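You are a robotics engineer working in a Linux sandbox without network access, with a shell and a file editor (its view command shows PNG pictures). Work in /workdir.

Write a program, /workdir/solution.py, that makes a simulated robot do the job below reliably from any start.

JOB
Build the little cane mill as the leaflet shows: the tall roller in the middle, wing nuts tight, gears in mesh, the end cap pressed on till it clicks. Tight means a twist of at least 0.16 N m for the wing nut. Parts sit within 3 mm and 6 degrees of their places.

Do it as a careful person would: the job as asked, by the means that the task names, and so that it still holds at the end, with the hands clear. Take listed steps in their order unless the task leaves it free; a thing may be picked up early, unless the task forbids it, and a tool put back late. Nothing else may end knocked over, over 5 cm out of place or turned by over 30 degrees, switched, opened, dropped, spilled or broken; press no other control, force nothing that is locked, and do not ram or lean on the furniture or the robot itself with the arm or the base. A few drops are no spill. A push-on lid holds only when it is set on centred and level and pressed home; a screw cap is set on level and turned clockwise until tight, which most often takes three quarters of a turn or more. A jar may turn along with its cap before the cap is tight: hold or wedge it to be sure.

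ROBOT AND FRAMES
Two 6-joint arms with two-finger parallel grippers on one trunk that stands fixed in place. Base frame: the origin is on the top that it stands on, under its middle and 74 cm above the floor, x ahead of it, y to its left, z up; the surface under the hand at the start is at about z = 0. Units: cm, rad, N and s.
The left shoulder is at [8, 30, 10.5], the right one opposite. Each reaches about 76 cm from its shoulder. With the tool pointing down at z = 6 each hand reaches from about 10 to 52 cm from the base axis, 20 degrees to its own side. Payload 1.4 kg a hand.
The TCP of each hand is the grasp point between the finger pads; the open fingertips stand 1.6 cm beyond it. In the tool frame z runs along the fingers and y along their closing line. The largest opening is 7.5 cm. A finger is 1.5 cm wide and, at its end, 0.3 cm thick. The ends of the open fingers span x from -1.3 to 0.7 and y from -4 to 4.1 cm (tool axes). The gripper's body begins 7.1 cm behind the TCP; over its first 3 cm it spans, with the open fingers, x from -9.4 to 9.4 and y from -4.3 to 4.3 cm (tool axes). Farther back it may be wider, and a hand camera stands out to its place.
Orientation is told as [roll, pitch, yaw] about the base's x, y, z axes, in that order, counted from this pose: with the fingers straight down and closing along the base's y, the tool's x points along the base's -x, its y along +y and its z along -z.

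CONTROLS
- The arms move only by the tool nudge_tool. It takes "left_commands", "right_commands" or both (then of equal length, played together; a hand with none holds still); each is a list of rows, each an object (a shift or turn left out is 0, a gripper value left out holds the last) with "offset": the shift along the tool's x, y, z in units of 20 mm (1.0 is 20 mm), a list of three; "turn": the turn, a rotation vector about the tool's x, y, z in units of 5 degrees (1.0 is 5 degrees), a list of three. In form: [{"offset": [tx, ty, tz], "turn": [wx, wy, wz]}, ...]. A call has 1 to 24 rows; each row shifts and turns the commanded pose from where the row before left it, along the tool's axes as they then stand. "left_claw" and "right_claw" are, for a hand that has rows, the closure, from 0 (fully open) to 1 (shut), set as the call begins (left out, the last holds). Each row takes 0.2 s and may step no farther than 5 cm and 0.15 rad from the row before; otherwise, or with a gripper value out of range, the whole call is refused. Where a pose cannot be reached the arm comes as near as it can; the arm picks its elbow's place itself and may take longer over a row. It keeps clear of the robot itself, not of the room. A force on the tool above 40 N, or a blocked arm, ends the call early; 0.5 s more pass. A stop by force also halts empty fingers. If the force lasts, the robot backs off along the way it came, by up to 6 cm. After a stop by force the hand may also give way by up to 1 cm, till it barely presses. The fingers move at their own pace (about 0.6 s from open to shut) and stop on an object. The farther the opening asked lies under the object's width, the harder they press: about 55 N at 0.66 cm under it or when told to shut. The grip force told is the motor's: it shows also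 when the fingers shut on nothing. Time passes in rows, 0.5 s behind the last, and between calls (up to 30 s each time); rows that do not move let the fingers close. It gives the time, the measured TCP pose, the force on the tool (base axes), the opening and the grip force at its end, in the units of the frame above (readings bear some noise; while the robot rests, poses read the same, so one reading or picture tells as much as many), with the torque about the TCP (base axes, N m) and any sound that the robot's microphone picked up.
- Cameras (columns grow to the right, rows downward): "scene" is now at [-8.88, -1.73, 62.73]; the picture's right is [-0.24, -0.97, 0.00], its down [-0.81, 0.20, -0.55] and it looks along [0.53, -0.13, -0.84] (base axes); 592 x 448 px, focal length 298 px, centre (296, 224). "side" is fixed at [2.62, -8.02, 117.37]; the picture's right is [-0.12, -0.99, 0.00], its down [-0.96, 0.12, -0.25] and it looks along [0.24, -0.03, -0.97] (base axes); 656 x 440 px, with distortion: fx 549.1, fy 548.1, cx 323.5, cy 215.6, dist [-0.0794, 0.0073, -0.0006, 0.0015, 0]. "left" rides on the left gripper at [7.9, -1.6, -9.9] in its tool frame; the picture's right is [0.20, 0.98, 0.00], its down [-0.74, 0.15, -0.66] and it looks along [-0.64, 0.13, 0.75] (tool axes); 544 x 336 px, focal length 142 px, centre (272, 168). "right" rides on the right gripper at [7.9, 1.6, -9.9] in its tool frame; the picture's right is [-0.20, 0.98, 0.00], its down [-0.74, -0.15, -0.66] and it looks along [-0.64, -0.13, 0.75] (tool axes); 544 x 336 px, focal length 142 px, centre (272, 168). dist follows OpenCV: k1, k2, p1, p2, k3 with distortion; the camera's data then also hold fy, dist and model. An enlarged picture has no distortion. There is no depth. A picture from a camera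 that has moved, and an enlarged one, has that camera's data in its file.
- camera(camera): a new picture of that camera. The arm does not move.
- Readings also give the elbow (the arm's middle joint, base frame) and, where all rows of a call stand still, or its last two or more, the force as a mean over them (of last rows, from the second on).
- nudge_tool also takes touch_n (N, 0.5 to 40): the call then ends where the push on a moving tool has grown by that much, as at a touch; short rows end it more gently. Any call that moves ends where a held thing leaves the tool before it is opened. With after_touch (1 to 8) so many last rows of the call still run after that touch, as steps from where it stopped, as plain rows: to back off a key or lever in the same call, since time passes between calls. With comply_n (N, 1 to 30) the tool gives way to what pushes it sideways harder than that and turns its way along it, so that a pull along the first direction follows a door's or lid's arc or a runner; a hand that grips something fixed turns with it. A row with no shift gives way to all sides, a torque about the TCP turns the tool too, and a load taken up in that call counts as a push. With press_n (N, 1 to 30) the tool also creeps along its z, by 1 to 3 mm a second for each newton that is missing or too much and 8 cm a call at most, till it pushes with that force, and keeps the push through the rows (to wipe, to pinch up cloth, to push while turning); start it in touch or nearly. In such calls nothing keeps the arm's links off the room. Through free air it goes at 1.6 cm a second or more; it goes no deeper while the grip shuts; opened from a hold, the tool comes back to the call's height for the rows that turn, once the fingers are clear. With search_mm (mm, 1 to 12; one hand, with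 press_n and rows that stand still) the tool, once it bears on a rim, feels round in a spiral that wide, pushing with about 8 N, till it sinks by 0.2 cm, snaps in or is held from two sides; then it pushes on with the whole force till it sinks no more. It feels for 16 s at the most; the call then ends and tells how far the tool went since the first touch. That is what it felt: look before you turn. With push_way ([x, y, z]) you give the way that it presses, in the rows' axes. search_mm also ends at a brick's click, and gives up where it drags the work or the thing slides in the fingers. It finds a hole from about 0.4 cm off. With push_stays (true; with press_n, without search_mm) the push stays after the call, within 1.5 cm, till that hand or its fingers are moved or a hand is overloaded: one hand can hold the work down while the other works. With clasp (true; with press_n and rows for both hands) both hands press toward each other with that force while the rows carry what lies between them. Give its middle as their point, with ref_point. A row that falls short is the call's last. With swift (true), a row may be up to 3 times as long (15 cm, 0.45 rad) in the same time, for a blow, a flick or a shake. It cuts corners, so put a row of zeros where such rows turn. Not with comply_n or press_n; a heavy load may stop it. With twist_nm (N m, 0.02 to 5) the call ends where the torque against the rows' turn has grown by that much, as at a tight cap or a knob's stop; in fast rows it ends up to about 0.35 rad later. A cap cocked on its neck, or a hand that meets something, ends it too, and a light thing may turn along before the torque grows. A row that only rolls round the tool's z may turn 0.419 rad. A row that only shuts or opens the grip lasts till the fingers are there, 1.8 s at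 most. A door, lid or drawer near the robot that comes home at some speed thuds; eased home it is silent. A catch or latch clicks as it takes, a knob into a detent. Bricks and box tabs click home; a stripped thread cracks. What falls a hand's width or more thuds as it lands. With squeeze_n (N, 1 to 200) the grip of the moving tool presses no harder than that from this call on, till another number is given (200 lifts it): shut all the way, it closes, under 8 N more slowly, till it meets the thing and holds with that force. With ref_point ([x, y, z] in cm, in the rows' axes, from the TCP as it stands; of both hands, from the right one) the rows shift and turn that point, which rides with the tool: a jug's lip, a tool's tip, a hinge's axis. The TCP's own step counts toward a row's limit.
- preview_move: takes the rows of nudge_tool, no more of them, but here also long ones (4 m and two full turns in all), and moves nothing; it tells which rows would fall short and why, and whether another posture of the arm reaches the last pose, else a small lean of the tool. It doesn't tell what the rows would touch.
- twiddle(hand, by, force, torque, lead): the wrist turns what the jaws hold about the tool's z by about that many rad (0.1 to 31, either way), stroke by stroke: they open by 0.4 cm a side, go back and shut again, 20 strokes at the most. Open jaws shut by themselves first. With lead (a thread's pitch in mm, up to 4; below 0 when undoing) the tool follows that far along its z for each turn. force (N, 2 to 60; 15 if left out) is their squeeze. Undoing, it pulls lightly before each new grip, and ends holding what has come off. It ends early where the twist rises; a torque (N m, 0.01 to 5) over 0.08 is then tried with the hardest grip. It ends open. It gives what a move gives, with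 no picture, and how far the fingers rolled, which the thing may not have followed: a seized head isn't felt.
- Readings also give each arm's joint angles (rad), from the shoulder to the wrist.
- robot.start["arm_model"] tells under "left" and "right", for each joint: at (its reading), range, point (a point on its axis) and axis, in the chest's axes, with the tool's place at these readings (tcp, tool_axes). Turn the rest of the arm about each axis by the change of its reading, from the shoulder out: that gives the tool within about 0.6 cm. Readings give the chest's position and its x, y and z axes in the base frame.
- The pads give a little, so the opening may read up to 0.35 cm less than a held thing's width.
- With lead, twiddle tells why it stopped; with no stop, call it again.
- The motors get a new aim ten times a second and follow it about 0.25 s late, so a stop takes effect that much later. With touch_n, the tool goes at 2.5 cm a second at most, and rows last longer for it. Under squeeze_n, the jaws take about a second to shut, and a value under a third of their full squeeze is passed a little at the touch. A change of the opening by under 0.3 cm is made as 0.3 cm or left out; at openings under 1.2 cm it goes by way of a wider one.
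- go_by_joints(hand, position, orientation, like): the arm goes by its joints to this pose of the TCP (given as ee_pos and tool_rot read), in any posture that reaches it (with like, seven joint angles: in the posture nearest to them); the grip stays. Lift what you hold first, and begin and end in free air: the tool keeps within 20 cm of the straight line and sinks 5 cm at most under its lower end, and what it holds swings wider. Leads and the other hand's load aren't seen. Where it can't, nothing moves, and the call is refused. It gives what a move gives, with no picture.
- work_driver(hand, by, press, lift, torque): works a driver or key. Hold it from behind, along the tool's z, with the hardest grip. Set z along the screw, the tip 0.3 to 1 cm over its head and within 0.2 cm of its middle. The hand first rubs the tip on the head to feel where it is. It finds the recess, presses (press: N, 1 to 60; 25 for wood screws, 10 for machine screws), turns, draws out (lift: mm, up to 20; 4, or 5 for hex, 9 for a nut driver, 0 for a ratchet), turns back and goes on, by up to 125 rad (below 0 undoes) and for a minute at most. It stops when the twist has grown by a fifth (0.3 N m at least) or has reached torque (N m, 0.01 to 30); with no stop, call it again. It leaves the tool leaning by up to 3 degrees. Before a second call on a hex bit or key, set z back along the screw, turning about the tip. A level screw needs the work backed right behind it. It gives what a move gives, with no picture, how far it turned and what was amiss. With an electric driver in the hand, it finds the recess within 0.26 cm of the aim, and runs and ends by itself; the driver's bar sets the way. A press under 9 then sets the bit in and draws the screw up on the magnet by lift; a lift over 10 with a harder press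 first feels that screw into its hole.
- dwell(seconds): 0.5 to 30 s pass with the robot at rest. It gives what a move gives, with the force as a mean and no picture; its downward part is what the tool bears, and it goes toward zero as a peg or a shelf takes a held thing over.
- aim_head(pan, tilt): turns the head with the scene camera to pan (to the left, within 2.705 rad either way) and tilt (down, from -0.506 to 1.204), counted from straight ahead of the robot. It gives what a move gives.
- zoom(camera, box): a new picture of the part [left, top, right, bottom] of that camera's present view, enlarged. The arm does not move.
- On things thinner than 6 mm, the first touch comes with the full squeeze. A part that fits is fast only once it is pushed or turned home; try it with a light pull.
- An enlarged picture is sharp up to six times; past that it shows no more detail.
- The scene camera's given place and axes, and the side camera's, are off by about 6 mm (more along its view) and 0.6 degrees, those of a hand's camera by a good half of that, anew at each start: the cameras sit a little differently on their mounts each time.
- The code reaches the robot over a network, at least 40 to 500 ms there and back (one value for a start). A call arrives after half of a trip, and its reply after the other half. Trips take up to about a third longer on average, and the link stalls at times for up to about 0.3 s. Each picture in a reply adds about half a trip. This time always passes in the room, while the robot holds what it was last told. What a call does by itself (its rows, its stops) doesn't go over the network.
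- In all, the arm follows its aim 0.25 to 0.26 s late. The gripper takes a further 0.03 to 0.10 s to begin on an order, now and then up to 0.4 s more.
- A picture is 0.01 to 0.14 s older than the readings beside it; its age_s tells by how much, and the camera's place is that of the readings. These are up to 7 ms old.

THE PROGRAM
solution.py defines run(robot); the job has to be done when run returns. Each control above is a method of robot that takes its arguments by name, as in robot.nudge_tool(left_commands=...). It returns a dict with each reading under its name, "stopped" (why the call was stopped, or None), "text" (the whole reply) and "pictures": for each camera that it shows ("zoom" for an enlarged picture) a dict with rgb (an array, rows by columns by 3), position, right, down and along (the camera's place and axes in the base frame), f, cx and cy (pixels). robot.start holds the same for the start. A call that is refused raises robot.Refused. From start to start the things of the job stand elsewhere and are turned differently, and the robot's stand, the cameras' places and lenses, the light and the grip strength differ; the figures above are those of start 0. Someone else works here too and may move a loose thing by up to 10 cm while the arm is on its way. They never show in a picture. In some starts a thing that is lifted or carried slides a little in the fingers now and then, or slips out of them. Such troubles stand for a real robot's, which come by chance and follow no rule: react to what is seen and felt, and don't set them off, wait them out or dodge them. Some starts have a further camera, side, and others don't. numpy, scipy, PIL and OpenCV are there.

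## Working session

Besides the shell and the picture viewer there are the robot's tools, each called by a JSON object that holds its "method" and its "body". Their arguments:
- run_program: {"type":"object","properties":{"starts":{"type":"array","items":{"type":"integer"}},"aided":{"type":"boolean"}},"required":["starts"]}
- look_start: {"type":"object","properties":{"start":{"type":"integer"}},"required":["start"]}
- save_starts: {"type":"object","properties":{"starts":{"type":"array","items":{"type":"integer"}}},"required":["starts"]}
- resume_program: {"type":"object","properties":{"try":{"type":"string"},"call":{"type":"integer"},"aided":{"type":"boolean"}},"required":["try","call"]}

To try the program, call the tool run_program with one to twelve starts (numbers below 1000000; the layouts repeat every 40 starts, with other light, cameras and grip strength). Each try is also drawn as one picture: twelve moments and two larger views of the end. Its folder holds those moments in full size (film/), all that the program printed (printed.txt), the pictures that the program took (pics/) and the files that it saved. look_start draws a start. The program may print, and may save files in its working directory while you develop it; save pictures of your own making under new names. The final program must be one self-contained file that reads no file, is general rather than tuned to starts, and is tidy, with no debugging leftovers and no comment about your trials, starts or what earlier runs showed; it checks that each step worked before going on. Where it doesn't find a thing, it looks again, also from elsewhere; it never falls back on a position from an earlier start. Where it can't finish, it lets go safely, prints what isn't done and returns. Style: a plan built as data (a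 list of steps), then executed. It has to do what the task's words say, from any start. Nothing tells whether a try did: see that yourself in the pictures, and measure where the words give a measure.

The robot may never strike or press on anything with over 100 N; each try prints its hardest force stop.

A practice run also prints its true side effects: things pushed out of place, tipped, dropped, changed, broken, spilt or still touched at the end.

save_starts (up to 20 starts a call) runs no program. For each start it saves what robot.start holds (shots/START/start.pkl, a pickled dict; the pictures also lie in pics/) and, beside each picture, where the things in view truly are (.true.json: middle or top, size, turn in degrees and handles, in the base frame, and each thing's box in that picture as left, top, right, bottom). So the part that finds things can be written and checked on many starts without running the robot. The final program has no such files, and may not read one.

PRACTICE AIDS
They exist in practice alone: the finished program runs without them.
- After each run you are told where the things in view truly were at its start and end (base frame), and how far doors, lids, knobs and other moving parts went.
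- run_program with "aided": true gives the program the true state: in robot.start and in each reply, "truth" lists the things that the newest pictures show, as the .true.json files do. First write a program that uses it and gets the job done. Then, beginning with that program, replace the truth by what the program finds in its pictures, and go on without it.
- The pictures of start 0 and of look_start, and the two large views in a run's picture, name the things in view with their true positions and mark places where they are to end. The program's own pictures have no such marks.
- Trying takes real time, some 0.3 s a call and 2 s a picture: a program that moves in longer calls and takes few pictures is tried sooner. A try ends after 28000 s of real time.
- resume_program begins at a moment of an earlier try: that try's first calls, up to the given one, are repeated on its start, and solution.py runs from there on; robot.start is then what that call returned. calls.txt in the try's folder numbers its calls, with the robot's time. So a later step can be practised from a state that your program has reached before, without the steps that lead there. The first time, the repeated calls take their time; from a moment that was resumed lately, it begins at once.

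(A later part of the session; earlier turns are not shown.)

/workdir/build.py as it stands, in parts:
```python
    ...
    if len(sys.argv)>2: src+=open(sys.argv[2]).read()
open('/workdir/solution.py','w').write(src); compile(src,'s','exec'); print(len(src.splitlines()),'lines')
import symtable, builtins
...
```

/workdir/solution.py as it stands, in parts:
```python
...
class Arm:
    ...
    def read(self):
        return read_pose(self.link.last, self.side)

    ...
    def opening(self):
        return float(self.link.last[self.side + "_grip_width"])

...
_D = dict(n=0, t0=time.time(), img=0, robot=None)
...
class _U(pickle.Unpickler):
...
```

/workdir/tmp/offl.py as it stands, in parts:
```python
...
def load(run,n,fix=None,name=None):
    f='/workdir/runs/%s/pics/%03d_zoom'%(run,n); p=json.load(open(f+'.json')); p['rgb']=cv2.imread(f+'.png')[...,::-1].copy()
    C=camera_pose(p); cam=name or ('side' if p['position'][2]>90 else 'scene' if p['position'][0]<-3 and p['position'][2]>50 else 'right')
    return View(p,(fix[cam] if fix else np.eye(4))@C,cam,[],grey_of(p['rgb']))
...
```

```bash
cd /workdir && d=runs/074_start416; grep -v "^ *[0-9]* *[0-9]* cal\|still\|down 0" $d/log.txt | cut -c1-190 | awk '$1<497' | grep -v "worth" | head -150; grep "side roller score" $d/log.txt | head -20; ls $d/dbg | head -100 | tr '\n' ' '
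```

```text
   6    6 foot scene 0.55 [32.97 -1.89  0.3 ] [34.25 -1.5   1.2 ] 0.5 0.0
   9   10 foot side 0.53 [34.53 -1.2   1.18] [34.25 -1.5   1.2 ] -0.5 0.0
  62  143 fingers left 0.54 [ 0.53  0.91 -3.46 -0.88 -2.55 -0.15]
  74  183 misfits [0.94 2.44 6.18 1.27 4.13 1.17]
  76  202 misfits [1.25 3.05 5.16 1.29 4.24 0.59 5.58]
  78  223 misfits [1.51 3.09 5.13 1.09 3.92 0.62 5.03 7.86]
  80  245 misfits [1.76 3.24 5.11 1.09 3.84 0.7  4.91 7.7  0.59]
  82  268 misfits [1.77 3.07 5.05 1.09 3.61 0.76 4.54 7.06 0.81 5.82]
  84  294 misfits [2.26 3.01 4.87 1.13 3.28 1.13 4.24 6.22 1.05 5.12 7.11]
  86  323 misfits [2.39 2.87 4.9  1.98 3.22 1.27 4.34 5.9  1.23 4.81 6.55 4.66]
  86  323 errors [ 3.14 -0.94 -2.22 -0.28 -0.41  0.11  0.27  0.74 -0.73  1.64  0.09  1.53 -0.18  0.74  0.24 -1.05  0.54 -0.21  0.47  0.05 -0.16]
  92  343 fingers right 0.47 [ 0.74 -1.97 -1.12 -0.2  -0.47  1.  ]
  95  350 fingers right 0.56 [ 3.38 -0.78 -4.6  -0.13 -2.31  0.14]
 105  384 misfits [2.37 2.09 4.44 5.41 0.49 6.44]
 107  402 misfits [2.97 3.96 2.45 4.92 1.51 5.9  3.66]
 109  421 misfits [3.11 3.26 2.9  5.63 1.56 4.38 3.53 4.77]
 111  443 misfits [2.75 1.72 4.43 5.5  1.03 4.31 4.27 4.59 3.59]
 113  465 misfits [2.78 1.87 4.23 4.65 1.41 4.89 4.08 5.02 3.54 1.17]
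 115  492 misfits [3.39 3.67 2.1  4.29 2.05 4.68 2.53 5.16 5.12 0.98 3.32]
 117  521 misfits [3.91 3.52 1.79 4.25 2.12 3.87 2.25 4.58 4.84 1.14 3.13 6.43]
 117  521 errors [ 0.6   1.69 -2.36  0.2  -0.14 -0.08 -0.2   0.61 -0.67 -0.72  0.84  0.75 -1.03 -2.68  0.46  0.77  1.22  1.7   0.11 -0.67 -0.29]
 118  534 CK rebuilt
 118  534 CK step put in the left roller
 118  548 route put in the left roller left 8.8 [-17.94  -7.77   0.9 ] tilt 90 w 4.65 lean 50 [ 0.   -0.27  6.09]
 124  563 sight side roller [0.42 0.55 0.37] [368, 181, 400] part [ 0.03  0.02 -0.08] tool [-0.39  0.26  0.19]
 127  566 at grip None [-0.03  0.02 -0.05] open 6.30/6.40 [0.6, 2.1, 0.2]
 128  567 gripped 4.58 of 4.65 59.2 [1.0, 0.5, 3.8]
 129  569 lifted [0.3, -1.1, -6.2] 4.58 [ 0.06 -0.    3.12] [ 0.22  0.28 -0.27  0.32  0.31  0.01]
 132  571 held side roller [0.46 0.  ] [0.4  0.56 0.46] [193, 95, 230] place [ 0.31 -0.13  0.05] [ 0.43 -0.17 -0.05] tool [-0.14 -0.04  0.03] 0.4
 138  583 held side roller [0.38 0.  ] [0.38 0.37 0.13] [196, 30, 122] place [-0.03  0.    0.  ] [-0.23  0.08  0.01] tool [-0.    0.06 -0.19] 0.1
 142  586 held side roller [0.34 0.33] [0.24 0.42 0.6  0.29] [170, 201, 27, 154] place [ 0.   -0.03 -0.06] [-0.26  0.31  0.08] tool [-0.48  0.53  0.35] 0.4
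 142  586   off [-0.69  0.44  1.49] [0.02 0.46 0.  ]
 149  599 held side roller [0.35 0.34] [0.25 0.43 0.4  0.33] [168, 201, 25, 134] place [-0.    0.01 -0.01] [-0.06 -0.19 -0.01] tool [0.01 0.06 0.03] 0.1
 149  599   off [-0.2   0.27  0.52] [ 0.94  0.11 -0.  ]
 156  612 held side roller [0.36 0.35] [0.26 0.44 0.42 0.33] [165, 198, 29, 130] place [ 0.01  0.01 -0.01] [-0.08 -0.33 -0.01] tool [-0.05  0.16  0.04] 0.1
 156  612   off [-0.15  0.27  0.5 ] [ 0.41 -0.15  0.  ]
 163  626 held side roller [0.35 0.35] [0.26 0.42 0.36 0.35] [167, 200, 30, 126] place [-0.01 -0.    0.01] [-0.1   0.03  0.01] tool [-0.03  0.16  0.07] 0.1
 163  626   off [-0.12  0.25  0.46] [0.25 0.43 0.  ]
 170  639 held side roller [0.34 0.34] [0.25 0.42 0.38 0.33] [167, 200, 28, 130] place [0. 0. 0.] [ 0.01 -0.01 -0.  ] tool [0.02 0.1  0.02] 0.1
 170  639   off [-0.06  0.23  0.46] [ 0.51 -0.1   0.  ]
 177  652 held side roller [0.37 0.38] [0.26 0.45 0.49 0.36] [165, 198, 28, 126] place [ 0.  0. -0.] [ 0.07 -0.08 -0.01] tool [-0.01  0.07  0.06] 0.2
 177  652   off [0.01 0.19 0.43] [0.56 0.13 0.  ]
 177  652 CK lined
 179  660    down 3 [0.04 0.07 2.34] [ 0.43 -0.29 -0.08] [-4.2, 4.2, 7.7] 
 180  663    down 6 [ 0.01 -0.01  2.28] [ 0.26 -0.27 -0.13] [-5.0, 4.8, 11.5] 
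 181  667    down 9 [-0.02 -0.08  2.18] [ 0.02 -0.33 -0.25] [-4.5, 5.6, 15.8] 
 182  670    down 12 [-0.05 -0.17  2.08] [-0.09 -0.32 -0.25] [-6.0, 4.2, 19.0] 
 187  682 held side roller [0.39 0.36] [0.27 0.49 0.45 0.34] [145, 178, 33, 129] place [ 0.04 -0.01  0.04] [ 1.81  0.28 -0.05] tool [ 0.04 -0.06 -0.13] 0.3
 187  682   off [ 0.33 -0.23  0.39] [ 0.87 -1.28  0.  ]
 194  695 held side roller [0.38 0.36] [0.25 0.49 0.56 0.32] [148, 177, 28, 118] place [ 0.    0.01 -0.  ] [ 0.   -0.07 -0.01] tool [ 0.05 -0.18  0.02] 0.1
 194  695   off [ 0.34 -0.18  0.34] [-0.04 -0.9  -0.  ]
 201  708 held side roller [0.38 0.35] [0.25 0.48 0.54 0.31] [148, 177, 25, 122] place [-0.  0. -0.] [-0.02 -0.06 -0.01] tool [ 0.06 -0.16  0.05] 0.1
 201  708   off [ 0.33 -0.18  0.36] [ 0.02 -0.87 -0.  ]
 208  721 held side roller [0.39 0.39] [0.26 0.49 0.56 0.36] [159, 188, 26, 120] place [-0.03 -0.   -0.  ] [-0.99  0.05  0.03] tool [ 0.05 -0.11  0.06] 0.1
 208  721   off [ 0.3  -0.18  0.38] [-1.16 -0.62 -0.  ]
 215  735 held side roller [0.3  0.37] [0.21 0.38 0.58 0.34] [189, 222, 21, 136] place [-0.05  0.   -0.  ] [-2.41 -0.34  0.05] tool [0.07 0.01 0.07] 0.0
 215  736 held side roller [0.31 0.37] [0.24 0.38 0.55 0.35] [210, 241, 20, 135] place [-0.07 -0.   -0.08] [-3.04 -0.1   0.12] tool [ 0.04  0.03 -0.05] 0.6
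 215  736 held side roller [0.31 0.37] [0.24 0.38 0.58 0.35] [210, 241, 19, 136] place [-0.07 -0.   -0.08] [-3.02 -0.09  0.11] tool [ 0.03  0.03 -0.07] 0.5
 215  737 held side roller [0.31 0.37] [0.24 0.38 0.54 0.35] [212, 243, 20, 134] place [ 0.88 -0.01 -1.23] [-3.09 -0.04  0.11] tool [0.   0.   0.01] 0.1
 215  738 held side roller [0.15 0.36] [0.12 0.18 0.75 0.15] [140, 160, 41, 75] place [ 0.29 -0.29 -0.39] [-1.68 -3.41  0.42] tool [-0.29 -0.06 -0.14] 1.4
 215  738 held side roller [0.15 0.16] [0.11 0.19 0.01 0.18] [145, 175, 15, 90] place [ 1.14 -0.42  0.47] [10.53  4.84 -0.44] tool [ 0.01 -0.05 -0.15] 0.6
 215  739 held side roller [0.14 0.28] [0.12 0.15 0.5  0.07] [219, 219, 55, 58] place [-0.08 -0.18 -0.41] [-2.21  4.95  0.01] tool [0.01 0.09 0.03] 0.6
 215  740 held side roller [0.26 0.26] [0.15 0.35 0.   0.26] [143, 173, 0, 146] place [0.33 0.11 0.44] [-7.32 -2.71 -0.56] tool [-0.05 -0.04 -0.  ] 0.4
 215  741 held side roller [0.31 0.38] [0.24 0.38 0.57 0.35] [211, 242, 19, 136] place [-0.11 -0.   -0.21] [14.91 -0.1   0.11] tool [ 0.01  0.01 -0.01] 0.1
 215  741 held side roller [0.15 0.12] [0.13 0.17 0.   0.12] [185, 263, 0, 62] place [-0.15 -0.06 -0.02] [0.22 3.89 0.25] tool [ 0.14 -0.05 -0.18] 0.6
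 215  742 held side roller [0.31 0.37] [0.24 0.38 0.57 0.35] [210, 241, 19, 136] place [-0.1  -0.   -0.34] [32.9  -0.16  0.12] tool [ 0.    0.01 -0.01] 0.1
 215  743 held side roller [0.21 0.21] [0.14 0.25 0.   0.21] [103, 192, 0, 40] place [-0.67 -0.08 -0.48] [ 4.59 -2.72  0.45] tool [-0.3   0.01  0.05] 0.2
 215  744 held side roller [0.15 0.13] [0.1  0.17 0.43 0.12] [150, 280, 3, 195] place [-0.28  0.41 -0.74] [5.37 4.15 0.12] tool [-0.22  0.03 -0.15] 0.2
 215  744 held side roller [0.3  0.37] [0.22 0.37 0.62 0.34] [199, 232, 19, 136] place [-0.06 -0.03  0.  ] [-2.49  0.15  0.08] tool [ 0.   -0.02  0.04] 0.0
 215  745   off [ 0.36 -0.09  0.32] [-1.9  -1.37 -0.  ]
 222  783 held side roller [0.31 0.34] [0.22 0.39 0.64 0.33] [204, 239, 3, 147] place [-0.02  0.01  0.01] [-0.32 -0.24  0.  ] tool [ 0.01 -0.01  0.05] 0.1
 222  784 held side roller [0.31 0.34] [0.22 0.39 0.68 0.33] [207, 242, 2, 148] place [-0.04  0.01  0.01] [-0.43 -0.31  0.01] tool [-0.01 -0.01  0.06] 0.1
 222  784 held side roller [0.31 0.34] [0.23 0.39 0.64 0.33] [207, 242, 2, 148] place [-0.02  0.03 -0.07] [-0.66 -0.43  0.04] tool [-0.    0.01 -0.04] 0.0
 222  785 held side roller [0.31 0.34] [0.22 0.39 0.65 0.33] [206, 241, 2, 148] place [ 0.95  0.02 -1.09] [-0.49 -0.38 -0.04] tool [-0.   -0.02  0.06] 0.1
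 222  786 held side roller [0.17 0.29] [0.16 0.18 0.75 0.15] [173, 192, 30, 99] place [ 0.13 -0.35 -0.27] [0.56 2.82 0.27] tool [ 0.05 -0.07  0.18] 0.2
 222  787 held side roller [0.18 0.13] [0.15 0.22 0.16 0.12] [208, 208, 20, 93] place [-0.07  0.52 -0.25] [-1.09  0.34 -0.35] tool [-0.25 -0.04 -0.06] 0.4
 222  787 held side roller [0.18 0.38] [0.17 0.19 0.63 0.16] [163, 163, 58, 67] place [ 0.06 -0.44 -0.2 ] [-1.72 -0.89  0.38] tool [-0.18  0.    0.37] 0.7
 222  788 held side roller [0.22 0.28] [0.13 0.29 0.   0.28] [198, 248, 0, 96] place [ 0.65 -0.04  0.42] [ 0.13  1.58 -0.84] tool [ 0.03 -0.04 -0.19] 0.6
 222  789 held side roller [0.32 0.34] [0.23 0.39 0.58 0.33] [207, 242, 3, 148] place [-0.06  0.04 -0.18] [17.25 -0.66  0.02] tool [-0.01  0.    0.  ] 0.2
 222  790 held side roller [0.16 0.13] [0.14 0.17 0.   0.13] [211, 284, 0, 79] place [ 0.03 -0.24 -0.2 ] [2.12 0.09 0.31] tool [ 0.27  0.01 -0.12] 0.8
 222  790 held side roller [0.11 0.18] [0.09 0.13 0.48 0.15] [175, 342, 16, 166] place [-0.02  0.35  0.01] [4.72 0.22 0.49] tool [-0.52  0.1  -0.58] 0.8
 222  791 held side roller [0.14 0.31] [0.11 0.16 0.   0.31] [149, 259, 0, 72] place [-0.38 -0.21  0.26] [-0.08  0.18  0.38] tool [-0.02 -0.04  0.34] 0.3
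 222  792 held side roller [0.15 0.15] [0.11 0.17 0.   0.15] [139, 281, 0, 213] place [-0.22  0.34 -0.69] [ 5.06  9.62 -0.01] tool [0.26 0.19 0.32] 0.5
 222  793 held side roller [0.31 0.34] [0.22 0.39 0.67 0.33] [205, 240, 3, 148] place [-0.03  0.01  0.01] [-0.35 -0.25  0.  ] tool [ 0.   -0.01  0.01] 0.0
 222  793   off [ 0.35 -0.14  0.35] [-0.61 -0.86 -0.  ]
 225  829 CK lined
 227  834    down 3 [0.26 0.12 2.22] [ 0.56 -0.9   0.19] [3.9, -2.5, 12.2] 
 228  838    down 6 [0.09 0.08 2.01] [ 0.22 -0.5   0.28] [3.6, -1.3, 16.0] 
 229  840    down 6 [0.06 0.1  1.96] [ 0.45 -0.49  0.2 ] [5.3, -3.8, 18.4] 
 230  844    down 9 [0.04 0.09 1.84] [ 0.27 -0.89  0.1 ] [3.3, -2.4, 20.3] 
 231  846    down 9 [0.04 0.08 1.84] [ 0.41 -0.79  0.16] [4.2, -2.1, 21.8] 
 232  850    down 12 [-0.02  0.02  1.63] [ 0.41 -0.83  0.12] [3.6, -4.0, 22.2] 
 233  856    down 12 [-0.02  0.07  1.61] [ 0.71 -0.75 -0.  ] [5.0, -4.3, 25.4] 
 238  868 held side roller [0.35 0.28] [0.25 0.43 0.45 0.28] [206, 246, 2, 135] place [-0.03  0.09  0.12] [-0.75 -1.78 -0.15] tool [-0.06  0.05  0.09] 0.1
 238  869 held side roller [0.35 0.28] [0.25 0.43 0.54 0.28] [206, 246, 2, 135] place [-0.03  0.1   0.13] [-0.8  -1.82 -0.15] tool [-0.07  0.04  0.12] 0.2
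 238  870 held side roller [0.35 0.24] [0.26 0.43 0.49 0.24] [204, 245, 1, 147] place [-0.02  0.1   0.13] [-0.67 -1.95 -0.19] tool [-0.23  0.05  0.15] 0.9
 238  871 held side roller [0.34 0.28] [0.25 0.42 0.52 0.28] [208, 248, 2, 135] place [ 0.98  0.1  -0.97] [-0.83 -1.87 -0.27] tool [-0.07  0.03  0.14] 0.3
 238  872 held side roller [0.21 0.25] [0.2  0.22 0.74 0.14] [242, 251, 28, 122] place [-0.11  0.45 -0.28] [-4.05 -0.17 -0.48] tool [ 0.06 -0.03  0.25] 0.6
 238  872 held side roller [0.2  0.13] [0.18 0.22 0.21 0.12] [238, 238, 25, 127] place [-0.2   0.53 -0.18] [-4.68 -0.45 -0.34] tool [0.2  0.04 0.29] 0.4
 238  873 held side roller [0.14 0.35] [0.13 0.15 0.76 0.13] [184, 184, 26, 48] place [-0.18  0.45 -0.2 ] [-1.88 -9.19  0.29] tool [-0.27  0.13  0.16] 0.9
 238  874 held side roller [0.31 0.29] [0.18 0.4  0.   0.29] [133, 170, 0, 135] place [0.22 0.2  0.4 ] [-10.94  -3.96  -0.55] tool [-0.1   0.1  -0.03] 0.7
 238  875 held side roller [0.36 0.36] [0.29 0.41 0.41 0.36] [219, 263, 2, 134] place [-0.08  0.02 -0.28] [14.27 -0.47  0.1 ] tool [-0.02  0.07  0.02] 0.4
 238  876 held side roller [0.24 0.17] [0.25 0.23 0.   0.17] [258, 338, 0, 155] place [0.31 1.08 0.21] [ 5.49 -7.14 -0.74] tool [ 0.16  0.06 -0.29] 0.8
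 238  877 held side roller [0.17 0.14] [0.13 0.2  0.   0.14] [181, 298, 0, 177] place [-0.3   0.06 -0.74] [ 1.27  7.28 -0.12] tool [-0.16  0.04  0.33] 0.3
 238  878 held side roller [0.23 0.17] [0.23 0.22 0.   0.17] [247, 336, 0, 156] place [0.57 1.01 0.27] [-9.81 -6.1  -0.78] tool [ 0.19  0.14 -0.48] 0.7
 238  879 held side roller [0.16 0.13] [0.13 0.18 0.15 0.13] [116, 301, 17, 155] place [-0.32 -0.12  0.21] [ 2.4   3.41 -1.07] tool [0.03 0.03 0.16] 0.3
 238  880 held side roller [0.35 0.28] [0.25 0.43 0.45 0.28] [206, 246, 2, 135] place [-0.03  0.09  0.12] [-0.75 -1.78 -0.15] tool [-0.06  0.05  0.09] 0.1
 238  880   off [-0.4   0.43  0.4 ] [-0.13 -1.15  0.  ]
 245  926 held side roller [0.34 0.31] [0.25 0.42 0.   0.31] [207, 249, 0, 152] place [-0.02  0.01  0.01] [-0.14 -0.06 -0.01] tool [-0.13  0.26  0.02] 0.0
 245  926 held side roller [0.34 0.31] [0.25 0.42 0.   0.31] [206, 247, 0, 152] place [-0.03  0.01  0.01] [-0.13 -0.11 -0.01] tool [-0.11  0.35 -0.08] 0.3
 245  927 held side roller [0.35 0.35] [0.26 0.42 0.42 0.34] [220, 264, 8, 159] place [-0.07 -0.05 -0.26] [-3.36  1.22  0.29] tool [-0.06  0.39 -0.11] 0.4
 245  927   off [-0.64 -0.1   0.43] [-2.68  2.12  0.  ]
 252  946 held side roller [0.24 0.31] [0.15 0.3  0.   0.31] [177, 225, 0, 137] place [0.06 0.05 0.  ] [ 3.   -0.87 -0.02] tool [-0.1   0.04  0.02] 0.2
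 252  947 held side roller [0.24 0.3 ] [0.15 0.31 0.   0.3 ] [174, 221, 0, 139] place [ 0.08  0.05 -0.05] [ 3.07 -0.98 -0.02] tool [-0.13 -0.01  0.11] 0.5
 252  948 held side roller [0.19 0.29] [0.13 0.25 0.   0.29] [172, 219, 0, 139] place [ 0.08  0.08 -0.24] [ 3.3  -1.85  0.05] tool [-0.11 -0.    0.16] 0.6
 252  948 held side roller [0.23 0.3 ] [0.16 0.27 0.   0.3 ] [195, 257, 0, 131] place [ 1.04  0.09 -0.47] [ 2.13 -0.98 -0.29] tool [-0.16 -0.01 -0.04] 0.4
 252  949 held side roller [0.14 0.17] [0.1  0.17 0.27 0.17] [127, 157, 8, 96] place [0.18 0.38 0.26] [ 3.39 -1.86 -0.02] tool [ 0.08  0.17 -0.26] 0.8
 252  950 held side roller [0.12 0.14] [0.07 0.17 0.28 0.11] [179, 202, 24, 97] place [0.21 0.48 0.27] [ 0.85 -0.21 -0.05] tool [ 0.05 -0.19  0.16] 0.4
 252  951 held side roller [0.14 0.27] [0.11 0.18 0.6  0.11] [240, 250, 39, 79] place [ 0.45  0.4  -0.18] [-0.94 -0.16  0.01] tool [-0.04 -0.2   0.12] 0.9
 252  952 held side roller [0.27 0.28] [0.19 0.34 0.   0.28] [172, 222, 0, 139] place [0.21 0.08 0.11] [-12.9   -1.87  -0.62] tool [-0.12  0.01  0.08] 0.5
 252  952 held side roller [0.24 0.29] [0.17 0.29 0.   0.29] [171, 217, 0, 140] place [ 0.01  0.07 -0.17] [21.65 -2.05  0.66] tool [-0.12 -0.03  0.16] 0.6
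 252  953 held side roller [0.16 0.19] [0.09 0.2  0.   0.19] [190, 254, 0, 109] place [1.01 0.22 0.66] [-9.38 -6.04 -2.11] tool [-0.09  0.1  -0.05] 0.8
 252  954 held side roller [0.11 0.16] [0.05 0.13 0.   0.16] [119, 304, 0, 139] place [ 0.01 -0.01 -0.22] [-4.44  2.33 -3.21] tool [-0.3   0.03 -0.14] 1.2
 252  955 held side roller [0.21 0.08] [0.19 0.22 0.   0.08] [163, 253, 0, 83] place [ 0.14  1.3  -0.04] [12.41  3.39  3.28] tool [-0.04 -0.1  -0.41] 0.4
 252  956 held side roller [0.17 0.17] [0.05 0.2  0.   0.17] [68, 304, 0, 118] place [ 0.71  0.19 -0.26] [ 0.89 -2.69  2.33] tool [-0.34 -0.1   0.29] 0.4
 252  957 held side roller [0.24 0.31] [0.15 0.3  0.   0.31] [177, 225, 0, 137] place [0.06 0.05 0.  ] [ 3.   -0.87 -0.02] tool [-0.1   0.04  0.02] 0.2
 252  957 TROUBLE the side roller in the hand can't be made out 
 252  957 CK step put in the left roller
 255  993 held side roller [0.31 0.  ] [0.31 0.   0.29] [247, 0, 126] place [ 0.02  0.05 -0.04] [ 1.81 -1.11  0.03] tool [ 0.08  0.03 -0.01] 0.2
 255  993 held side roller [0.23 0.  ] [0.23 0.   0.27] [196, 0, 126] place [ 0.12  0.02 -0.14] [ 3.71 -1.33 -0.  ] tool [ 0.1   0.07 -0.07] 0.3
 255  993 held side roller [0.28 0.  ] [0.28 0.   0.29] [224, 0, 130] place [ 0.09  0.04 -0.5 ] [ 3.59 -1.27  0.18] tool [ 0.17  0.04 -0.13] 0.5
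 255  993 held side roller [0.23 0.  ] [0.23 0.   0.31] [262, 0, 124] place [ 0.98  0.11 -0.39] [ 1.34 -1.1  -0.3 ] tool [-0.03  0.11 -0.23] 0.9
 255  994 held side roller [0.17 0.  ] [0.17 0.29 0.14] [212, 13, 96] place [0.28 0.17 0.14] [5.15 2.18 0.03] tool [-0.03  0.3   0.36] 0.2
 255  994 held side roller [0.15 0.  ] [0.15 0.36 0.14] [216, 1, 90] place [0.19 0.5  0.01] [-0.15 -3.54  0.03] tool [0.25 0.19 0.1 ] 0.5
 255  994 held side roller [0.13 0.  ] [0.13 0.   0.07] [150, 0, 68] place [-0.02  0.17  0.07] [ 1.12 -1.59  0.08] tool [ 0.34 -0.01  0.02] 0.0
 255  994 held side roller [0.24 0.  ] [0.24 0.   0.27] [171, 0, 141] place [0.45 0.09 0.38] [-4.64 -2.79 -0.53] tool [ 0.05 -0.12  0.22] 0.8
 255  994 held side roller [0.33 0.  ] [0.33 0.   0.31] [283, 0, 129] place [-0.07 -0.07 -0.23] [16.33  1.47 -0.19] tool [ 0.1   0.04 -0.14] 0.4
 255  995 held side roller [0.15 0.  ] [0.15 0.   0.25] [288, 0, 101] place [ 1.06 -0.12  0.29] [-7.76  1.65 -2.02] tool [ 0.2  -0.01  0.09] 0.4
 255  995 held side roller [0.12 0.  ] [0.12 0.   0.17] [273, 0, 127] place [ 0.01  0.05 -0.01] [-9.81 -1.18 -0.83] tool [-0.03 -0.05 -0.11] 0.4
 255  995 held side roller [0.2 0. ] [0.2  0.   0.11] [294, 0, 119] place [ 0.22  1.31 -0.05] [ 6.41  1.64 -0.13] tool [0.21 0.24 0.14] 0.3
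 255  996 held side roller [0.13 0.  ] [0.13 0.   0.13] [261, 0, 121] place [ 0.38  0.08 -0.16] [ 0.44 -1.11 -0.83] tool [-0.07 -0.05 -0.06] 0.2
 255  996 held side roller [0.31 0.  ] [0.31 0.   0.29] [247, 0, 126] place [ 0.02  0.05 -0.04] [ 1.81 -1.11  0.03] tool [ 0.08  0.03 -0.01] 0.2
 258 1025 TROUBLE the left arm fell short of its way (None) 
 258 1025 CK step put in the left roller
 261 1027 held side roller [0.45 0.  ] [0.41 0.33 0.56] [257, 116, 224] place [ 0.05 -0.08  0.1 ] [-0.55  1.76 -0.08] tool [-0.07  0.16  0.1 ] 0.7
 266 1036    down 3 [ 0.04  0.17 -0.61] [ 0.68  0.07 -0.01] [2.0, -3.4, -0.7] 
 268 1041 opened [ 0.09 -0.    0.22] [-0.07  0.01  0.04]
 273 1049 mill 0.59 [450, 450] [-0.    0.02 -0.01] 0.04
 355 1144 CK step put in the left roller
 355 1145 route put in the left roller left 3.3 [ -6.   -22.     2.34] tilt 90 w 4.65 lean 61 [ 0.   -0.64  8.89]
  49  104    [-17.5   -8.     1.14] side roller score 0.37 worth 12.3 [-17.94  -7.77   0.9 ] 90 [300, 300]
 372 1170    [ -5.84 -21.69   2.16] side roller score 0.41 worth 13.9 [ -5.75 -21.79   2.  ] 91 [158, 193, 300]
 509 1391    [13.98 38.15  5.95] side roller score 0.12 worth -5.0 [11.86 38.86  5.81] 3 [193, 256, 0]
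 569 1473    [30.5  31.    1.14] side roller score 0.39 worth 14.2 [30.05 31.24  1.25] 90 [300, 300]
 644 1607    [ 2.   36.    2.34] side roller score 0.42 worth 12.6 [ 1.84 34.68  2.33] 90 [300, 193, 75]
 653 1632    [ 1.84 34.68  2.33] side roller score 0.23 worth 0.2 [ 1.64 34.37  5.77] 3 [222, 48, 0]
 710 1711    [ 1.7  36.7   2.34] side roller score 0.47 worth 22.0 [ 1.88 35.49  2.26] 90 [300, 300]
 765 1814    [ 1.84 35.41  2.36] side roller score 0.59 worth 23.1 [ 3.12 35.49  2.28] 90 [300, 99, 118]
 871 1967    [ 3.12 35.49  2.28] side roller score 0.21 worth -0.4 [ 2.7  35.18  5.76] 5 [257, 52, 0]
 928 2042    [ 3.2  36.7   2.34] side roller score 0.48 worth 22.9 [ 3.13 35.53  2.28] 90 [300, 300]
 981 2132    [ 3.11 35.43  2.33] side roller score 0.42 worth 14.9 [ 5.73 36.91  2.27] 89 [300, 20, 289]
1149 2358    [ 7.1  36.4   2.34] side roller score 0.45 worth 20.1 [ 7.72 35.42  2.3 ] 90 [300, 300]
1201 2452    [ 7.67 35.34  2.37] side roller score 0.44 worth 16.4 [ 6.55 35.35  2.34] 90 [300, 152, 173]
1334 2676    [ 2.   36.    2.34] side roller score 0.45 worth 28.3 [ 2.59 35.19  2.28] 90 [300, 300, 300]
1343 2702    [ 2.59 35.19  2.28] side roller score 0.41 worth 20.2 [ 2.58 35.19  2.27] 90 [300, 300, 300]
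1385 2777    [14. 38.  6.] side roller score 0.32 worth 10.6 [13.58 36.49  5.78] 1 [300, 300, 213]
1444 2856    [14.  38.2  5.9] side roller score 0.46 worth 19.3 [13.85 37.97  6.06] 0 [300, 300]
1491 2922    [13.85 37.97  6.06] side roller score 0.35 worth 6.7 [13.07 37.51  5.09] 1 [300, 300, 164]
0063_cal.jpg 0065_cal.jpg 0068_cal.jpg 0070_cal.jpg 0072_cal.jpg 0074_cal.jpg 0076_cal.jpg 0078_cal.jpg 0080_cal.jpg 0082_cal.jpg 0084_cal.jpg 0086_cal.jpg 0093_cal.jpg 0096_cal.jpg 0098_cal.jpg 0101_cal.jpg 0103_cal.jpg 0105_cal.jpg 0107_cal.jpg 0109_cal.jpg 0111_cal.jpg 0113_cal.jpg 0115_cal.jpg 0117_cal.jpg 0124_sight.jpg 0132_held.jpg 0138_held.jpg 0142_held.jpg 0149_held.jpg 0156_held.jpg 0163_held.jpg 0170_held.jpg 0177_held.jpg 0187_held.jpg 0194_held.jpg 0201_held.jpg 0208_held.jpg 0215_held.jpg 0222_held.jpg 0238_held.jpg 0245_held.jpg 0252_held.jpg 0255_held.jpg 0261_held.jpg 0361_sight.jpg 0449_sight.jpg 0460_held.jpg 0466_held.jpg 0470_held.jpg 0477_held.jpg 0488_sight.jpg 0495_held.jpg 0506_sight.jpg 0612_sight.jpg 0624_held.jpg 0630_held.jpg 0641_sight.jpg 0650_sight.jpg 0755_sight.jpg 0868_sight.jpg 0971_sight.jpg 1083_sight.jpg 1193_sight.jpg 1304_sight.jpg 1314_held.jpg 1319_held.jpg 1331_sight.jpg 1340_sight.jpg 1347_sight.jpg 1354_held.jpg 1360_held.jpg 1364_held.jpg 1370_held.jpg 1382_sight.jpg 1488_sight.jpg 
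```

```bash
cd /workdir && sed -n 205,266p src/d_kit.py; grep -n "def name_part" -A48 src/g_eyes.py; grep -n "def sort_rollers" -A22 src/g_eyes.py; grep -n "def fit_part" -A22 src/*.py
```

```text
    solid: Shape = None
    pattern: Shape = None
    weight: float = 0.0
    centre: tuple = (0, 0, 0.5)

    def __post_init__(self):
        self.solid, self.pattern = self.solid or self.shape, self.pattern or self.shape
        self.middle = self.shape.centre
        skin = np.vstack([self.solid.samples[:, :3]] + [self._skin(rod) for rod in self.solid.rods])
        self.skin = skin[np.unique(np.round(skin / 0.35), axis=0, return_index=True)[1]]

    def other_turns(self):
        """Turns round its axis that make it look different, the least first."""
        twelfths = sorted(range(-5, 7), key=abs) if self.turns < 24 else [0]
        return [k * math.pi / 6 / self.turns for k in twelfths]

    @staticmethod
    def _skin(rod):
        rings = np.linspace(0, rod[6], max(2, round(rod[6] / 0.7)))
        return np.array([(*(rod[:2] + p), rod[2] + z) for z in rings for p in polygon(rod[7], round(6 + 6 * rod[7]))])


def along_axis(width, heights, cost=0.0):
    return [Hold((0, 0, z), width, cost=cost) for z in heights]


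def roller_kind(name, count, top, tip, shaft_holds):
    holds = [Hold((0, 0, z), 4.65, cost=0.15 * abs(z - 5.4)) for z in (4.2, 5.4, 6.6, 7.7)]
    return Kind(name, count, "steel", roller_shape(top, tip), 24, holds + along_axis(1.1, shaft_holds, 3.5),
                (0, 90, 101, 80), ((90, 90),), pattern=roller_shape(top, tip, 12), weight=4.7, centre=(0, 0, 5.4))


SHAKY = 6.0
BUSH = Kind("bush", 3, "bronze", bush_shape(), 24, along_axis(2.8, [1.9]) + along_axis(1.8, [0.6], 0.3),
            (0, 180, 72, 90, 35), ((0, 0), (15, 0), (72, 72), (88, 72), (102, 72), (180, 180)))
SIDE_ROLLER = roller_kind("side roller", 2, 11.8, None, [10.6])
KING_ROLLER = roller_kind("king roller", 1, 14.2, 15.1, [10.8, 12.4])
SPACER = Kind("spacer", 2, "grey", spacer_shape(), 24, along_axis(1.8, [3.8, 5.0, 6.2]), (0, 90), ((0, 0), (90, 90)))
BRIDGE = Kind("bridge", 1, "red", bridge_shape(), 2,
              [Hold((0, y, 0.5), 4.6, cost=0.15 * abs(y)) for y in (-4, -2.5, -1, 1, 2.5, 4)], (0,), weight=3.0)
NUT = Kind("wing nut", 2, "bronze", nut_shape(), 2,
           [Hold((0, 0, 0.7), 1.8, (90,)), Hold((0, 0, 1.55), 4.15, (0,), 0.6),
            Hold((0, 0, 1.55), 4.05, (-16, 16), SHAKY), Hold((1.6, 0, 1.5), 0.35, (90, 270), 0.5)],
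           (0, 25, 48, 90, 125, 180), ((0, 0), (15, 0), (28, 0), (40, 0), (90, 90, 19), (90, 90, -19), (85, 90),
                                       (100, 90), (125, 125), (155, 125), (48, 48, 90), (75, 48, 90)))
GEAR = Kind("gear", 3, "black", gear_shape(), 6,
            [Hold((0, 0, 2.0), 2.35, (30,)), Hold((0, 0, 0.6), 5.6, (15, 45), SHAKY)],
            (0, 16, 180, 145), ((0, 0), *((*lay, roll) for lay in ((25, 0), (50, 0), (90, 90)) for roll in (15, -15))),
            solid=plain_shape((2.85, 0, 1.2), (1.2, 1.2, 2.4)))
CRANK = Kind("crank", 1, "red", crank_shape(), 1,
             [Hold((x, 0, 0.8), 1.5, (90, 270), 0.25 * (x - 2.2)) for x in (2.2, 3.0, 4.2, 6.0)]
             + [Hold((13.3, 0, z), 2.2, (0, 180), SHAKY) for z in (4.0, 5.5)],
             (0,), ((0, 0), (12, 0), (12, 0, 180), (90, 90), (90, 90, 180)))
CAP = Kind("end cap", 1, "yellow", cap_shape(), 24, along_axis(2.2, [0.5, 0.9]), (0, 180, 90, 45),
           ((0, 0), (20, 0), (90, 90), (78, 90), (102, 90), (180, 180)))
ROLLERS = [KING_ROLLER, SIDE_ROLLER]
KINDS = [BRIDGE, CRANK, GEAR, BUSH, NUT, CAP, *ROLLERS, SPACER]

FOOT_SHAPE, BOARD_SHAPE, LEAFLET_SHAPE = foot_shape(), board_shape(), leaflet_shape()
SLAB_SHAPE, RIM_SHAPE, HANDLE_SHAPE = slab_shape(), slab_shape(0.45), plain_shape((1.1, 1.2, 7.0))
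SHAFT_SHAPES = {SIDE_ROLLER.name: shaft_shape(11.8), KING_ROLLER.name: shaft_shape(14.2)}

373:    def name_part(self, kinds, close_up, point, enough=9.0):
374-        """Look for a missing part at a point. One that is clearly there is known from now on; a hint is a lead."""
375-        size = max(kind.shape.radius for kind in kinds)
376-        views = close_up(point, 2 * size + 6)
377-        worth, fit, part = identify(self.world, self.world.missing(kinds), views, point, 1.2 + 0.25 * size)
378-        say("  ", point, part.kind.name, "score %.2f worth %.1f" % (fit.score, worth), part.middle, "%.0f" % (part.tilt / DEG), fit.counts)  # DEV
379-        seen_twice = sum(count > 30 for count in fit.counts) > 1
380-        if fit.score > (0.36 if seen_twice else 0.41) and worth > enough or fit.score > 0.47 and worth > 5:
381-            self.world.add(part)
382-            return True
383-        if fit.score > 0.26 and worth > 4:
384-            self.world.leads.append((worth, part))
385-        return False
386-
387-    def sort_rollers(self):
388-        """Of the loose rollers, the one that shows the most of a long shaft is the tall one."""
389-        world, readings = self.world, []
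390-        rollers = world.loose(KING_ROLLER) + world.loose(SIDE_ROLLER)
391-        for roller in rollers if world.loose(KING_ROLLER) and len(rollers) == 3 else ():
392-            views, covers = self.shoot_fixed(apply(roller.T, 7 * Z), 24.0), world.covers([roller])
393-            ends = [roller.T, roller.T @ pose(10.5 * Z, rot(X * math.pi))][:1 + (roller.tilt > 45 * DEG)]
394-            best = {}
395-            for kind in ROLLERS:
396-                fits = [fit_part(kind, views, T, covers, 0.15, 2.0) for T in ends]
397-                best[kind] = max(((evidence(kind, fit, T, covers), T) for fit, T in fits), key=lambda pair: pair[0])
398-            readings.append((best[KING_ROLLER][0] - best[SIDE_ROLLER][0], roller, best))
399-        for rank, (_, roller, best) in enumerate(sorted(readings, key=lambda reading: -reading[0])):
400-            say("sort", roller.kind.name, roller.middle, ["%.1f" % v[0] for v in best.values()])  # DEV
401-            roller.kind = SIDE_ROLLER if rank else KING_ROLLER
402-            roller.T = best[roller.kind][1]
403-
404-    def survey(self, views, close_up):
405-        """Find the parts that aren't known yet; close_up(point, height) gives views of a point."""
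406-        for kinds in SEARCHES:
407-            checked, points = [], None
408-            while self.world.missing(kinds) and len(checked) < 13:
409-                if points is None:
410-                    points = list(self.candidates(views, kinds[-1]))
411-                points = [p for p in points if all(np.linalg.norm(p - q) > 1.5 for q in checked)]
412-                if not points:
413-                    break
414-                checked.append(points[0])
415-                if self.name_part(kinds, close_up, points[0]):
416-                    points = None
417-
418-
419-def nearest_views(views, fields, point):
420-    """For each camera, the view that has the point nearest to its middle, with its field."""
421-    best = {}
387:    def sort_rollers(self):
388-        """Of the loose rollers, the one that shows the most of a long shaft is the tall one."""
389-        world, readings = self.world, []
390-        rollers = world.loose(KING_ROLLER) + world.loose(SIDE_ROLLER)
391-        for roller in rollers if world.loose(KING_ROLLER) and len(rollers) == 3 else ():
392-            views, covers = self.shoot_fixed(apply(roller.T, 7 * Z), 24.0), world.covers([roller])
393-            ends = [roller.T, roller.T @ pose(10.5 * Z, rot(X * math.pi))][:1 + (roller.tilt > 45 * DEG)]
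394-            best = {}
395-            for kind in ROLLERS:
396-                fits = [fit_part(kind, views, T, covers, 0.15, 2.0) for T in ends]
397-                best[kind] = max(((evidence(kind, fit, T, covers), T) for fit, T in fits), key=lambda pair: pair[0])
398-            readings.append((best[KING_ROLLER][0] - best[SIDE_ROLLER][0], roller, best))
399-        for rank, (_, roller, best) in enumerate(sorted(readings, key=lambda reading: -reading[0])):
400-            say("sort", roller.kind.name, roller.middle, ["%.1f" % v[0] for v in best.values()])  # DEV
401-            roller.kind = SIDE_ROLLER if rank else KING_ROLLER
402-            roller.T = best[roller.kind][1]
403-
404-    def survey(self, views, close_up):
405-        """Find the parts that aren't known yet; close_up(point, height) gives views of a point."""
406-        for kinds in SEARCHES:
407-            checked, points = [], None
408-            while self.world.missing(kinds) and len(checked) < 13:
409-                if points is None:
src/g_eyes.py:156:def fit_part(kind, views, T, covers, shift=0.25, turn=None, scales=(1.0, 0.3, 0.0)):
src/g_eyes.py-157-    turn = min(8.0, 20.0 / kind.shape.radius) if turn is None else turn
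src/g_eyes.py-158-    unknown = Unknown(T, shift, turn, about=apply(T, kind.middle))
src/g_eyes.py-159-    cameras = {view: [Unknown(view.C, 0.2, 0.001)] for view in views if view.camera in ARM_BASE and len(views) > 1}
src/g_eyes.py-160-    sightings = [Sighting(view, kind.shape, [unknown], cameras.get(view), covers, 300) for view in views]
src/g_eyes.py-161-    fit = Fit(sightings, sum(cameras.values(), [unknown]))
src/g_eyes.py-162-    return fit.run(scales), unknown.T
src/g_eyes.py-163-
src/g_eyes.py-164-
src/g_eyes.py-165-def identify(world, kinds, views, point, reach):
src/g_eyes.py-166-    """The part near a point that best explains the views, with the evidence for it and its fit.
src/g_eyes.py-167-    The crank's bar and hub look the same from both sides, so it is tried turned over as well."""
src/g_eyes.py-168-    covers, known, tried = world.covers(), world.solids(fixtures=False), []
src/g_eyes.py-169-    rigid = known + [solid for solid in world.bystanders if solid[0] is LEAFLET_SHAPE]
src/g_eyes.py-170-    for kind in kinds:
src/g_eyes.py-171-        fits = [fit_part(kind, views, T, covers) for T in guesses(kind, views, point, reach, known)]
src/g_eyes.py-172-        if kind is CRANK:
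src/g_eyes.py-173-            fits += [fit_part(kind, views, T @ pose(1.6 * Z, rot(X * math.pi)), covers) for _, T in fits]
src/g_eyes.py-174-        for fit, T in fits:
src/g_eyes.py-175-            skin = apply(T, kind.skin)
src/g_eyes.py-176-            amiss = max(-world.distance(skin, rigid).min(), world.distance(skin, world.solids()).min())
src/g_eyes.py-177-            tried.append((evidence(kind, fit, T, covers) - 15 * max(amiss - 0.4, 0), fit, Part(kind, T)))
src/g_eyes.py-178-    return max(tried, key=lambda entry: entry[0])
```

```bash
cd /workdir; python3 - <<'EOF'
import glob, os, time
for d in sorted(glob.glob('runs/071_start*')):
    fs = sorted(glob.glob(d + '/pics/*.png'), key=os.path.getmtime)
    print(d, len(fs), time.strftime('%H:%M', time.gmtime(os.path.getmtime(fs[0]))), time.strftime('%H:%M', time.gmtime(os.path.getmtime(fs[-1]))))
EOF
grep -n "claw" runs/074_start416/moves.txt | head -5 | cut -c1-200; head -12 runs/074_start416/moves.txt | cut -c1-200
python3 - <<'EOF'
import sys, pickle, io
sys.path.insert(0, '/workdir')
import importlib.util
spec = importlib.util.spec_from_file_location('sol', '/workdir/solution.py'); m = importlib.util.module_from_spec(spec); sys.modules['sol'] = m; spec.loader.exec_module(m)
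class R: start = {}
m._D['robot'] = R()
import glob
p = sorted(glob.glob('/workdir/runs/074_start416/ck/*.pkl'))[0]
try:
    b, tag, args, _ = m._U(open(p, 'rb')).load()
    print(p, tag, {k: v for k, v in b.link.last.items() if 'grip_width' in k})
except Exception as e: print('ERR', repr(e))
EOF
free -m
```

```text
runs/071_start415 592 00:00 00:00
runs/071_start416 881 00:00 00:00
runs/071_start417 560 00:00 00:00
runs/071_start418 1150 00:00 00:00
runs/071_start419 548 00:00 00:00
runs/071_start420 537 00:00 00:00
runs/071_start421 688 00:00 00:00
runs/071_start422 514 00:00 00:00
34:119 nudge_tool {'left_commands': 1, 'left_claw': 0.1466666666666666} | 
40:128 nudge_tool {'left_commands': 1, 'left_claw': 1.0} | 
108:268 nudge_tool {'left_commands': 1, 'left_claw': 0.1333333333333333} | 
122:367 nudge_tool {'left_commands': 1, 'left_claw': 1.0} | 
123:368 nudge_tool {'left_commands': 1, 'left_claw': 0.1466666666666666} | 
1 dwell {'seconds': 0.5} | 
60 nudge_tool {'left_commands': 24} | 
61 nudge_tool {'left_commands': 1} | 
64 nudge_tool {'left_commands': 17} | 
66 nudge_tool {'left_commands': 24} | 
67 nudge_tool {'left_commands': 4} | 
69 nudge_tool {'left_commands': 6} | 
71 nudge_tool {'left_commands': 22} | 
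73 nudge_tool {'left_commands': 9} | 
75 nudge_tool {'left_commands': 17} | 
77 nudge_tool {'left_commands': 17} | 
79 nudge_tool {'left_commands': 9} | 
/workdir/runs/074_start416/ck/0118.pkl step {'left_grip_width': 6.59, 'right_grip_width': 6.59}
               total        used        free      shared  buff/cache   available
Mem:            3984         464        2893          13         922        3519
Swap:              0           0           0
```

```bash
cd /workdir && python3 build.py final && awk 'length>120' solution.py | wc -l && python3 -m pyflakes solution.py 2>/dev/null | head; python3 -c "import ast;ast.parse(open('solution.py').read())" && diff /tmp/final_070.py solution.py; cp solution.py /tmp/final_075.py; rm -rf /tmp/src_075; cp -r src /tmp/src_075; grep -n "say(\|checkpoint\|DEV\|open(" solution.py | head
```

```text
2990 lines
unused: ['finger_shape', 'run'] ['__post_init__']
0
868c868,869
< KINDS = [BRIDGE, CRANK, GEAR, BUSH, NUT, CAP, KING_ROLLER, SIDE_ROLLER, SPACER]
---
> ROLLERS = [KING_ROLLER, SIDE_ROLLER]
> KINDS = [BRIDGE, CRANK, GEAR, BUSH, NUT, CAP, *ROLLERS, SPACER]
1611c1612
< SEARCHES = [[BRIDGE, CRANK], [BUSH, NUT], [CAP], [KING_ROLLER, SIDE_ROLLER], [GEAR], [SPACER]]
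---
> SEARCHES = [[BRIDGE, CRANK], [BUSH, NUT], [CAP], ROLLERS, [GEAR], [SPACER]]
1816c1817
<             for kind in (KING_ROLLER, SIDE_ROLLER):
---
>             for kind in ROLLERS:
2579c2580
<         Returns how far short of the seat it stays."""
---
>         A roller that has entered and jams is rocked. Returns how far short of the seat the part stays."""
2580a2582
>         lowest, rocked_under = height, ledges[0] - 0.25 if arm.held.kind in ROLLERS and ledges else 0.0
2587c2589,2591
<             reply = arm.reach(*[goal @ spin(turn) @ inv(arm.in_hand) for turn in turns], force=force, step=0.4)
---
>             rocking = polygon(0.3, 6) if force > 3 and 0.3 < height < rocked_under else ()
>             way = [shifted(goal, (*aside, 0)) for aside in rocking] + [goal @ spin(turn) for turn in turns]
>             reply = arm.reach(*[T @ inv(arm.in_hand) for T in way], force=force, step=0.4)
2590c2594,2595
<             if height < -0.2 or height < 0.25 and force >= firm or force >= most and before - height < 0.1:
---
>             held_up = reply["stopped"] or force >= most and before - height < 0.1
>             if height < -0.2 or height < 0.25 and force >= firm or held_up:
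2593,2594c2598,2599
<                 force += 3.0
<             elif before - height > 0.3:
---
>                 force = min(force + 3.0, most)
>             elif lowest - height > 0.3:
2595a2601
>             lowest = min(lowest, height)
2604,2607c2610,2614
<         """Line the held part up and lower it into its seat; where it catches, lift it and try a little aside.
<         A part that goes in by its ends may catch at one of them unfelt, so it is looked at."""
<         for attempt in range(6):
<             aside = 0.17 * (attempt > 1) * rot(Z * attempt * 2.4) @ X
---
>         """Line the held part up and lower it into its seat; where it catches, lift it and try ever farther aside,
>         the most often with a roller, which hides its hole. A part that goes in by its ends may catch at one of them
>         unfelt, so it is looked at."""
>         for attempt in range(12 if arm.held.kind in ROLLERS else 6):
>             aside = 0.12 * math.sqrt(attempt) * (attempt > 1) * rot(Z * attempt * 2.4) @ X
2742c2749
<         rollers, halfway = self.world.seated(KING_ROLLER, SIDE_ROLLER), station(seat, *spot.way[-2])
---
>         rollers, halfway = self.world.seated(*ROLLERS), station(seat, *spot.way[-2])
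2812c2819
<         roller = self.world.seated_at(seat, KING_ROLLER, SIDE_ROLLER)
---
>         roller = self.world.seated_at(seat, *ROLLERS)
2904c2911
<         """A part that got out of the fingers over its seat may be on its way in, or in it."""
---
>         """A part that was lost at its seat may be in it, on its way in, or cocked where it enters."""
2910,2912c2917,2922
<             turn, down_thread = rotvec(inv(seat) @ lost[-1].T)[2], (-0.4, -0.8) if step.kind is NUT else ()
<             fits = [fit_part(step.kind, views, station(seat, height, turn + more), world.covers())
<                     for height in (0, *step.ledges, *down_thread) for more in step.kind.other_turns()]
---
>             turns = rotvec(inv(seat) @ lost[-1].T)[2] + np.array(step.kind.other_turns())
>             heights = (0, *step.ledges, *((-0.4, -0.8) if step.kind is NUT else ()))
>             poses = [station(seat, height, turn) for height in heights for turn in turns]
>             poses += [turned(station(seat, entry - 0.4, turn), (*lean, 0), seat[:3, 3] + Z * entry)
>                       for entry in step.ledges[:1] for turn in turns for lean in polygon(20 * DEG, 8)]
>             fits = [fit_part(step.kind, views, T, world.covers()) for T in poses]
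1296:    def is_open(self, seat, kind, parts):
1690:        topmost = [part for part in world.seated() if world.is_open(part.seat, part.kind, world.parts)]
2225:    def reopen(self, arm, opening):
2247:            self.reopen(arm, opening)
2949:            if not self.world.is_open(self.seat_of(step), step.kind, self.world.seated()):
```

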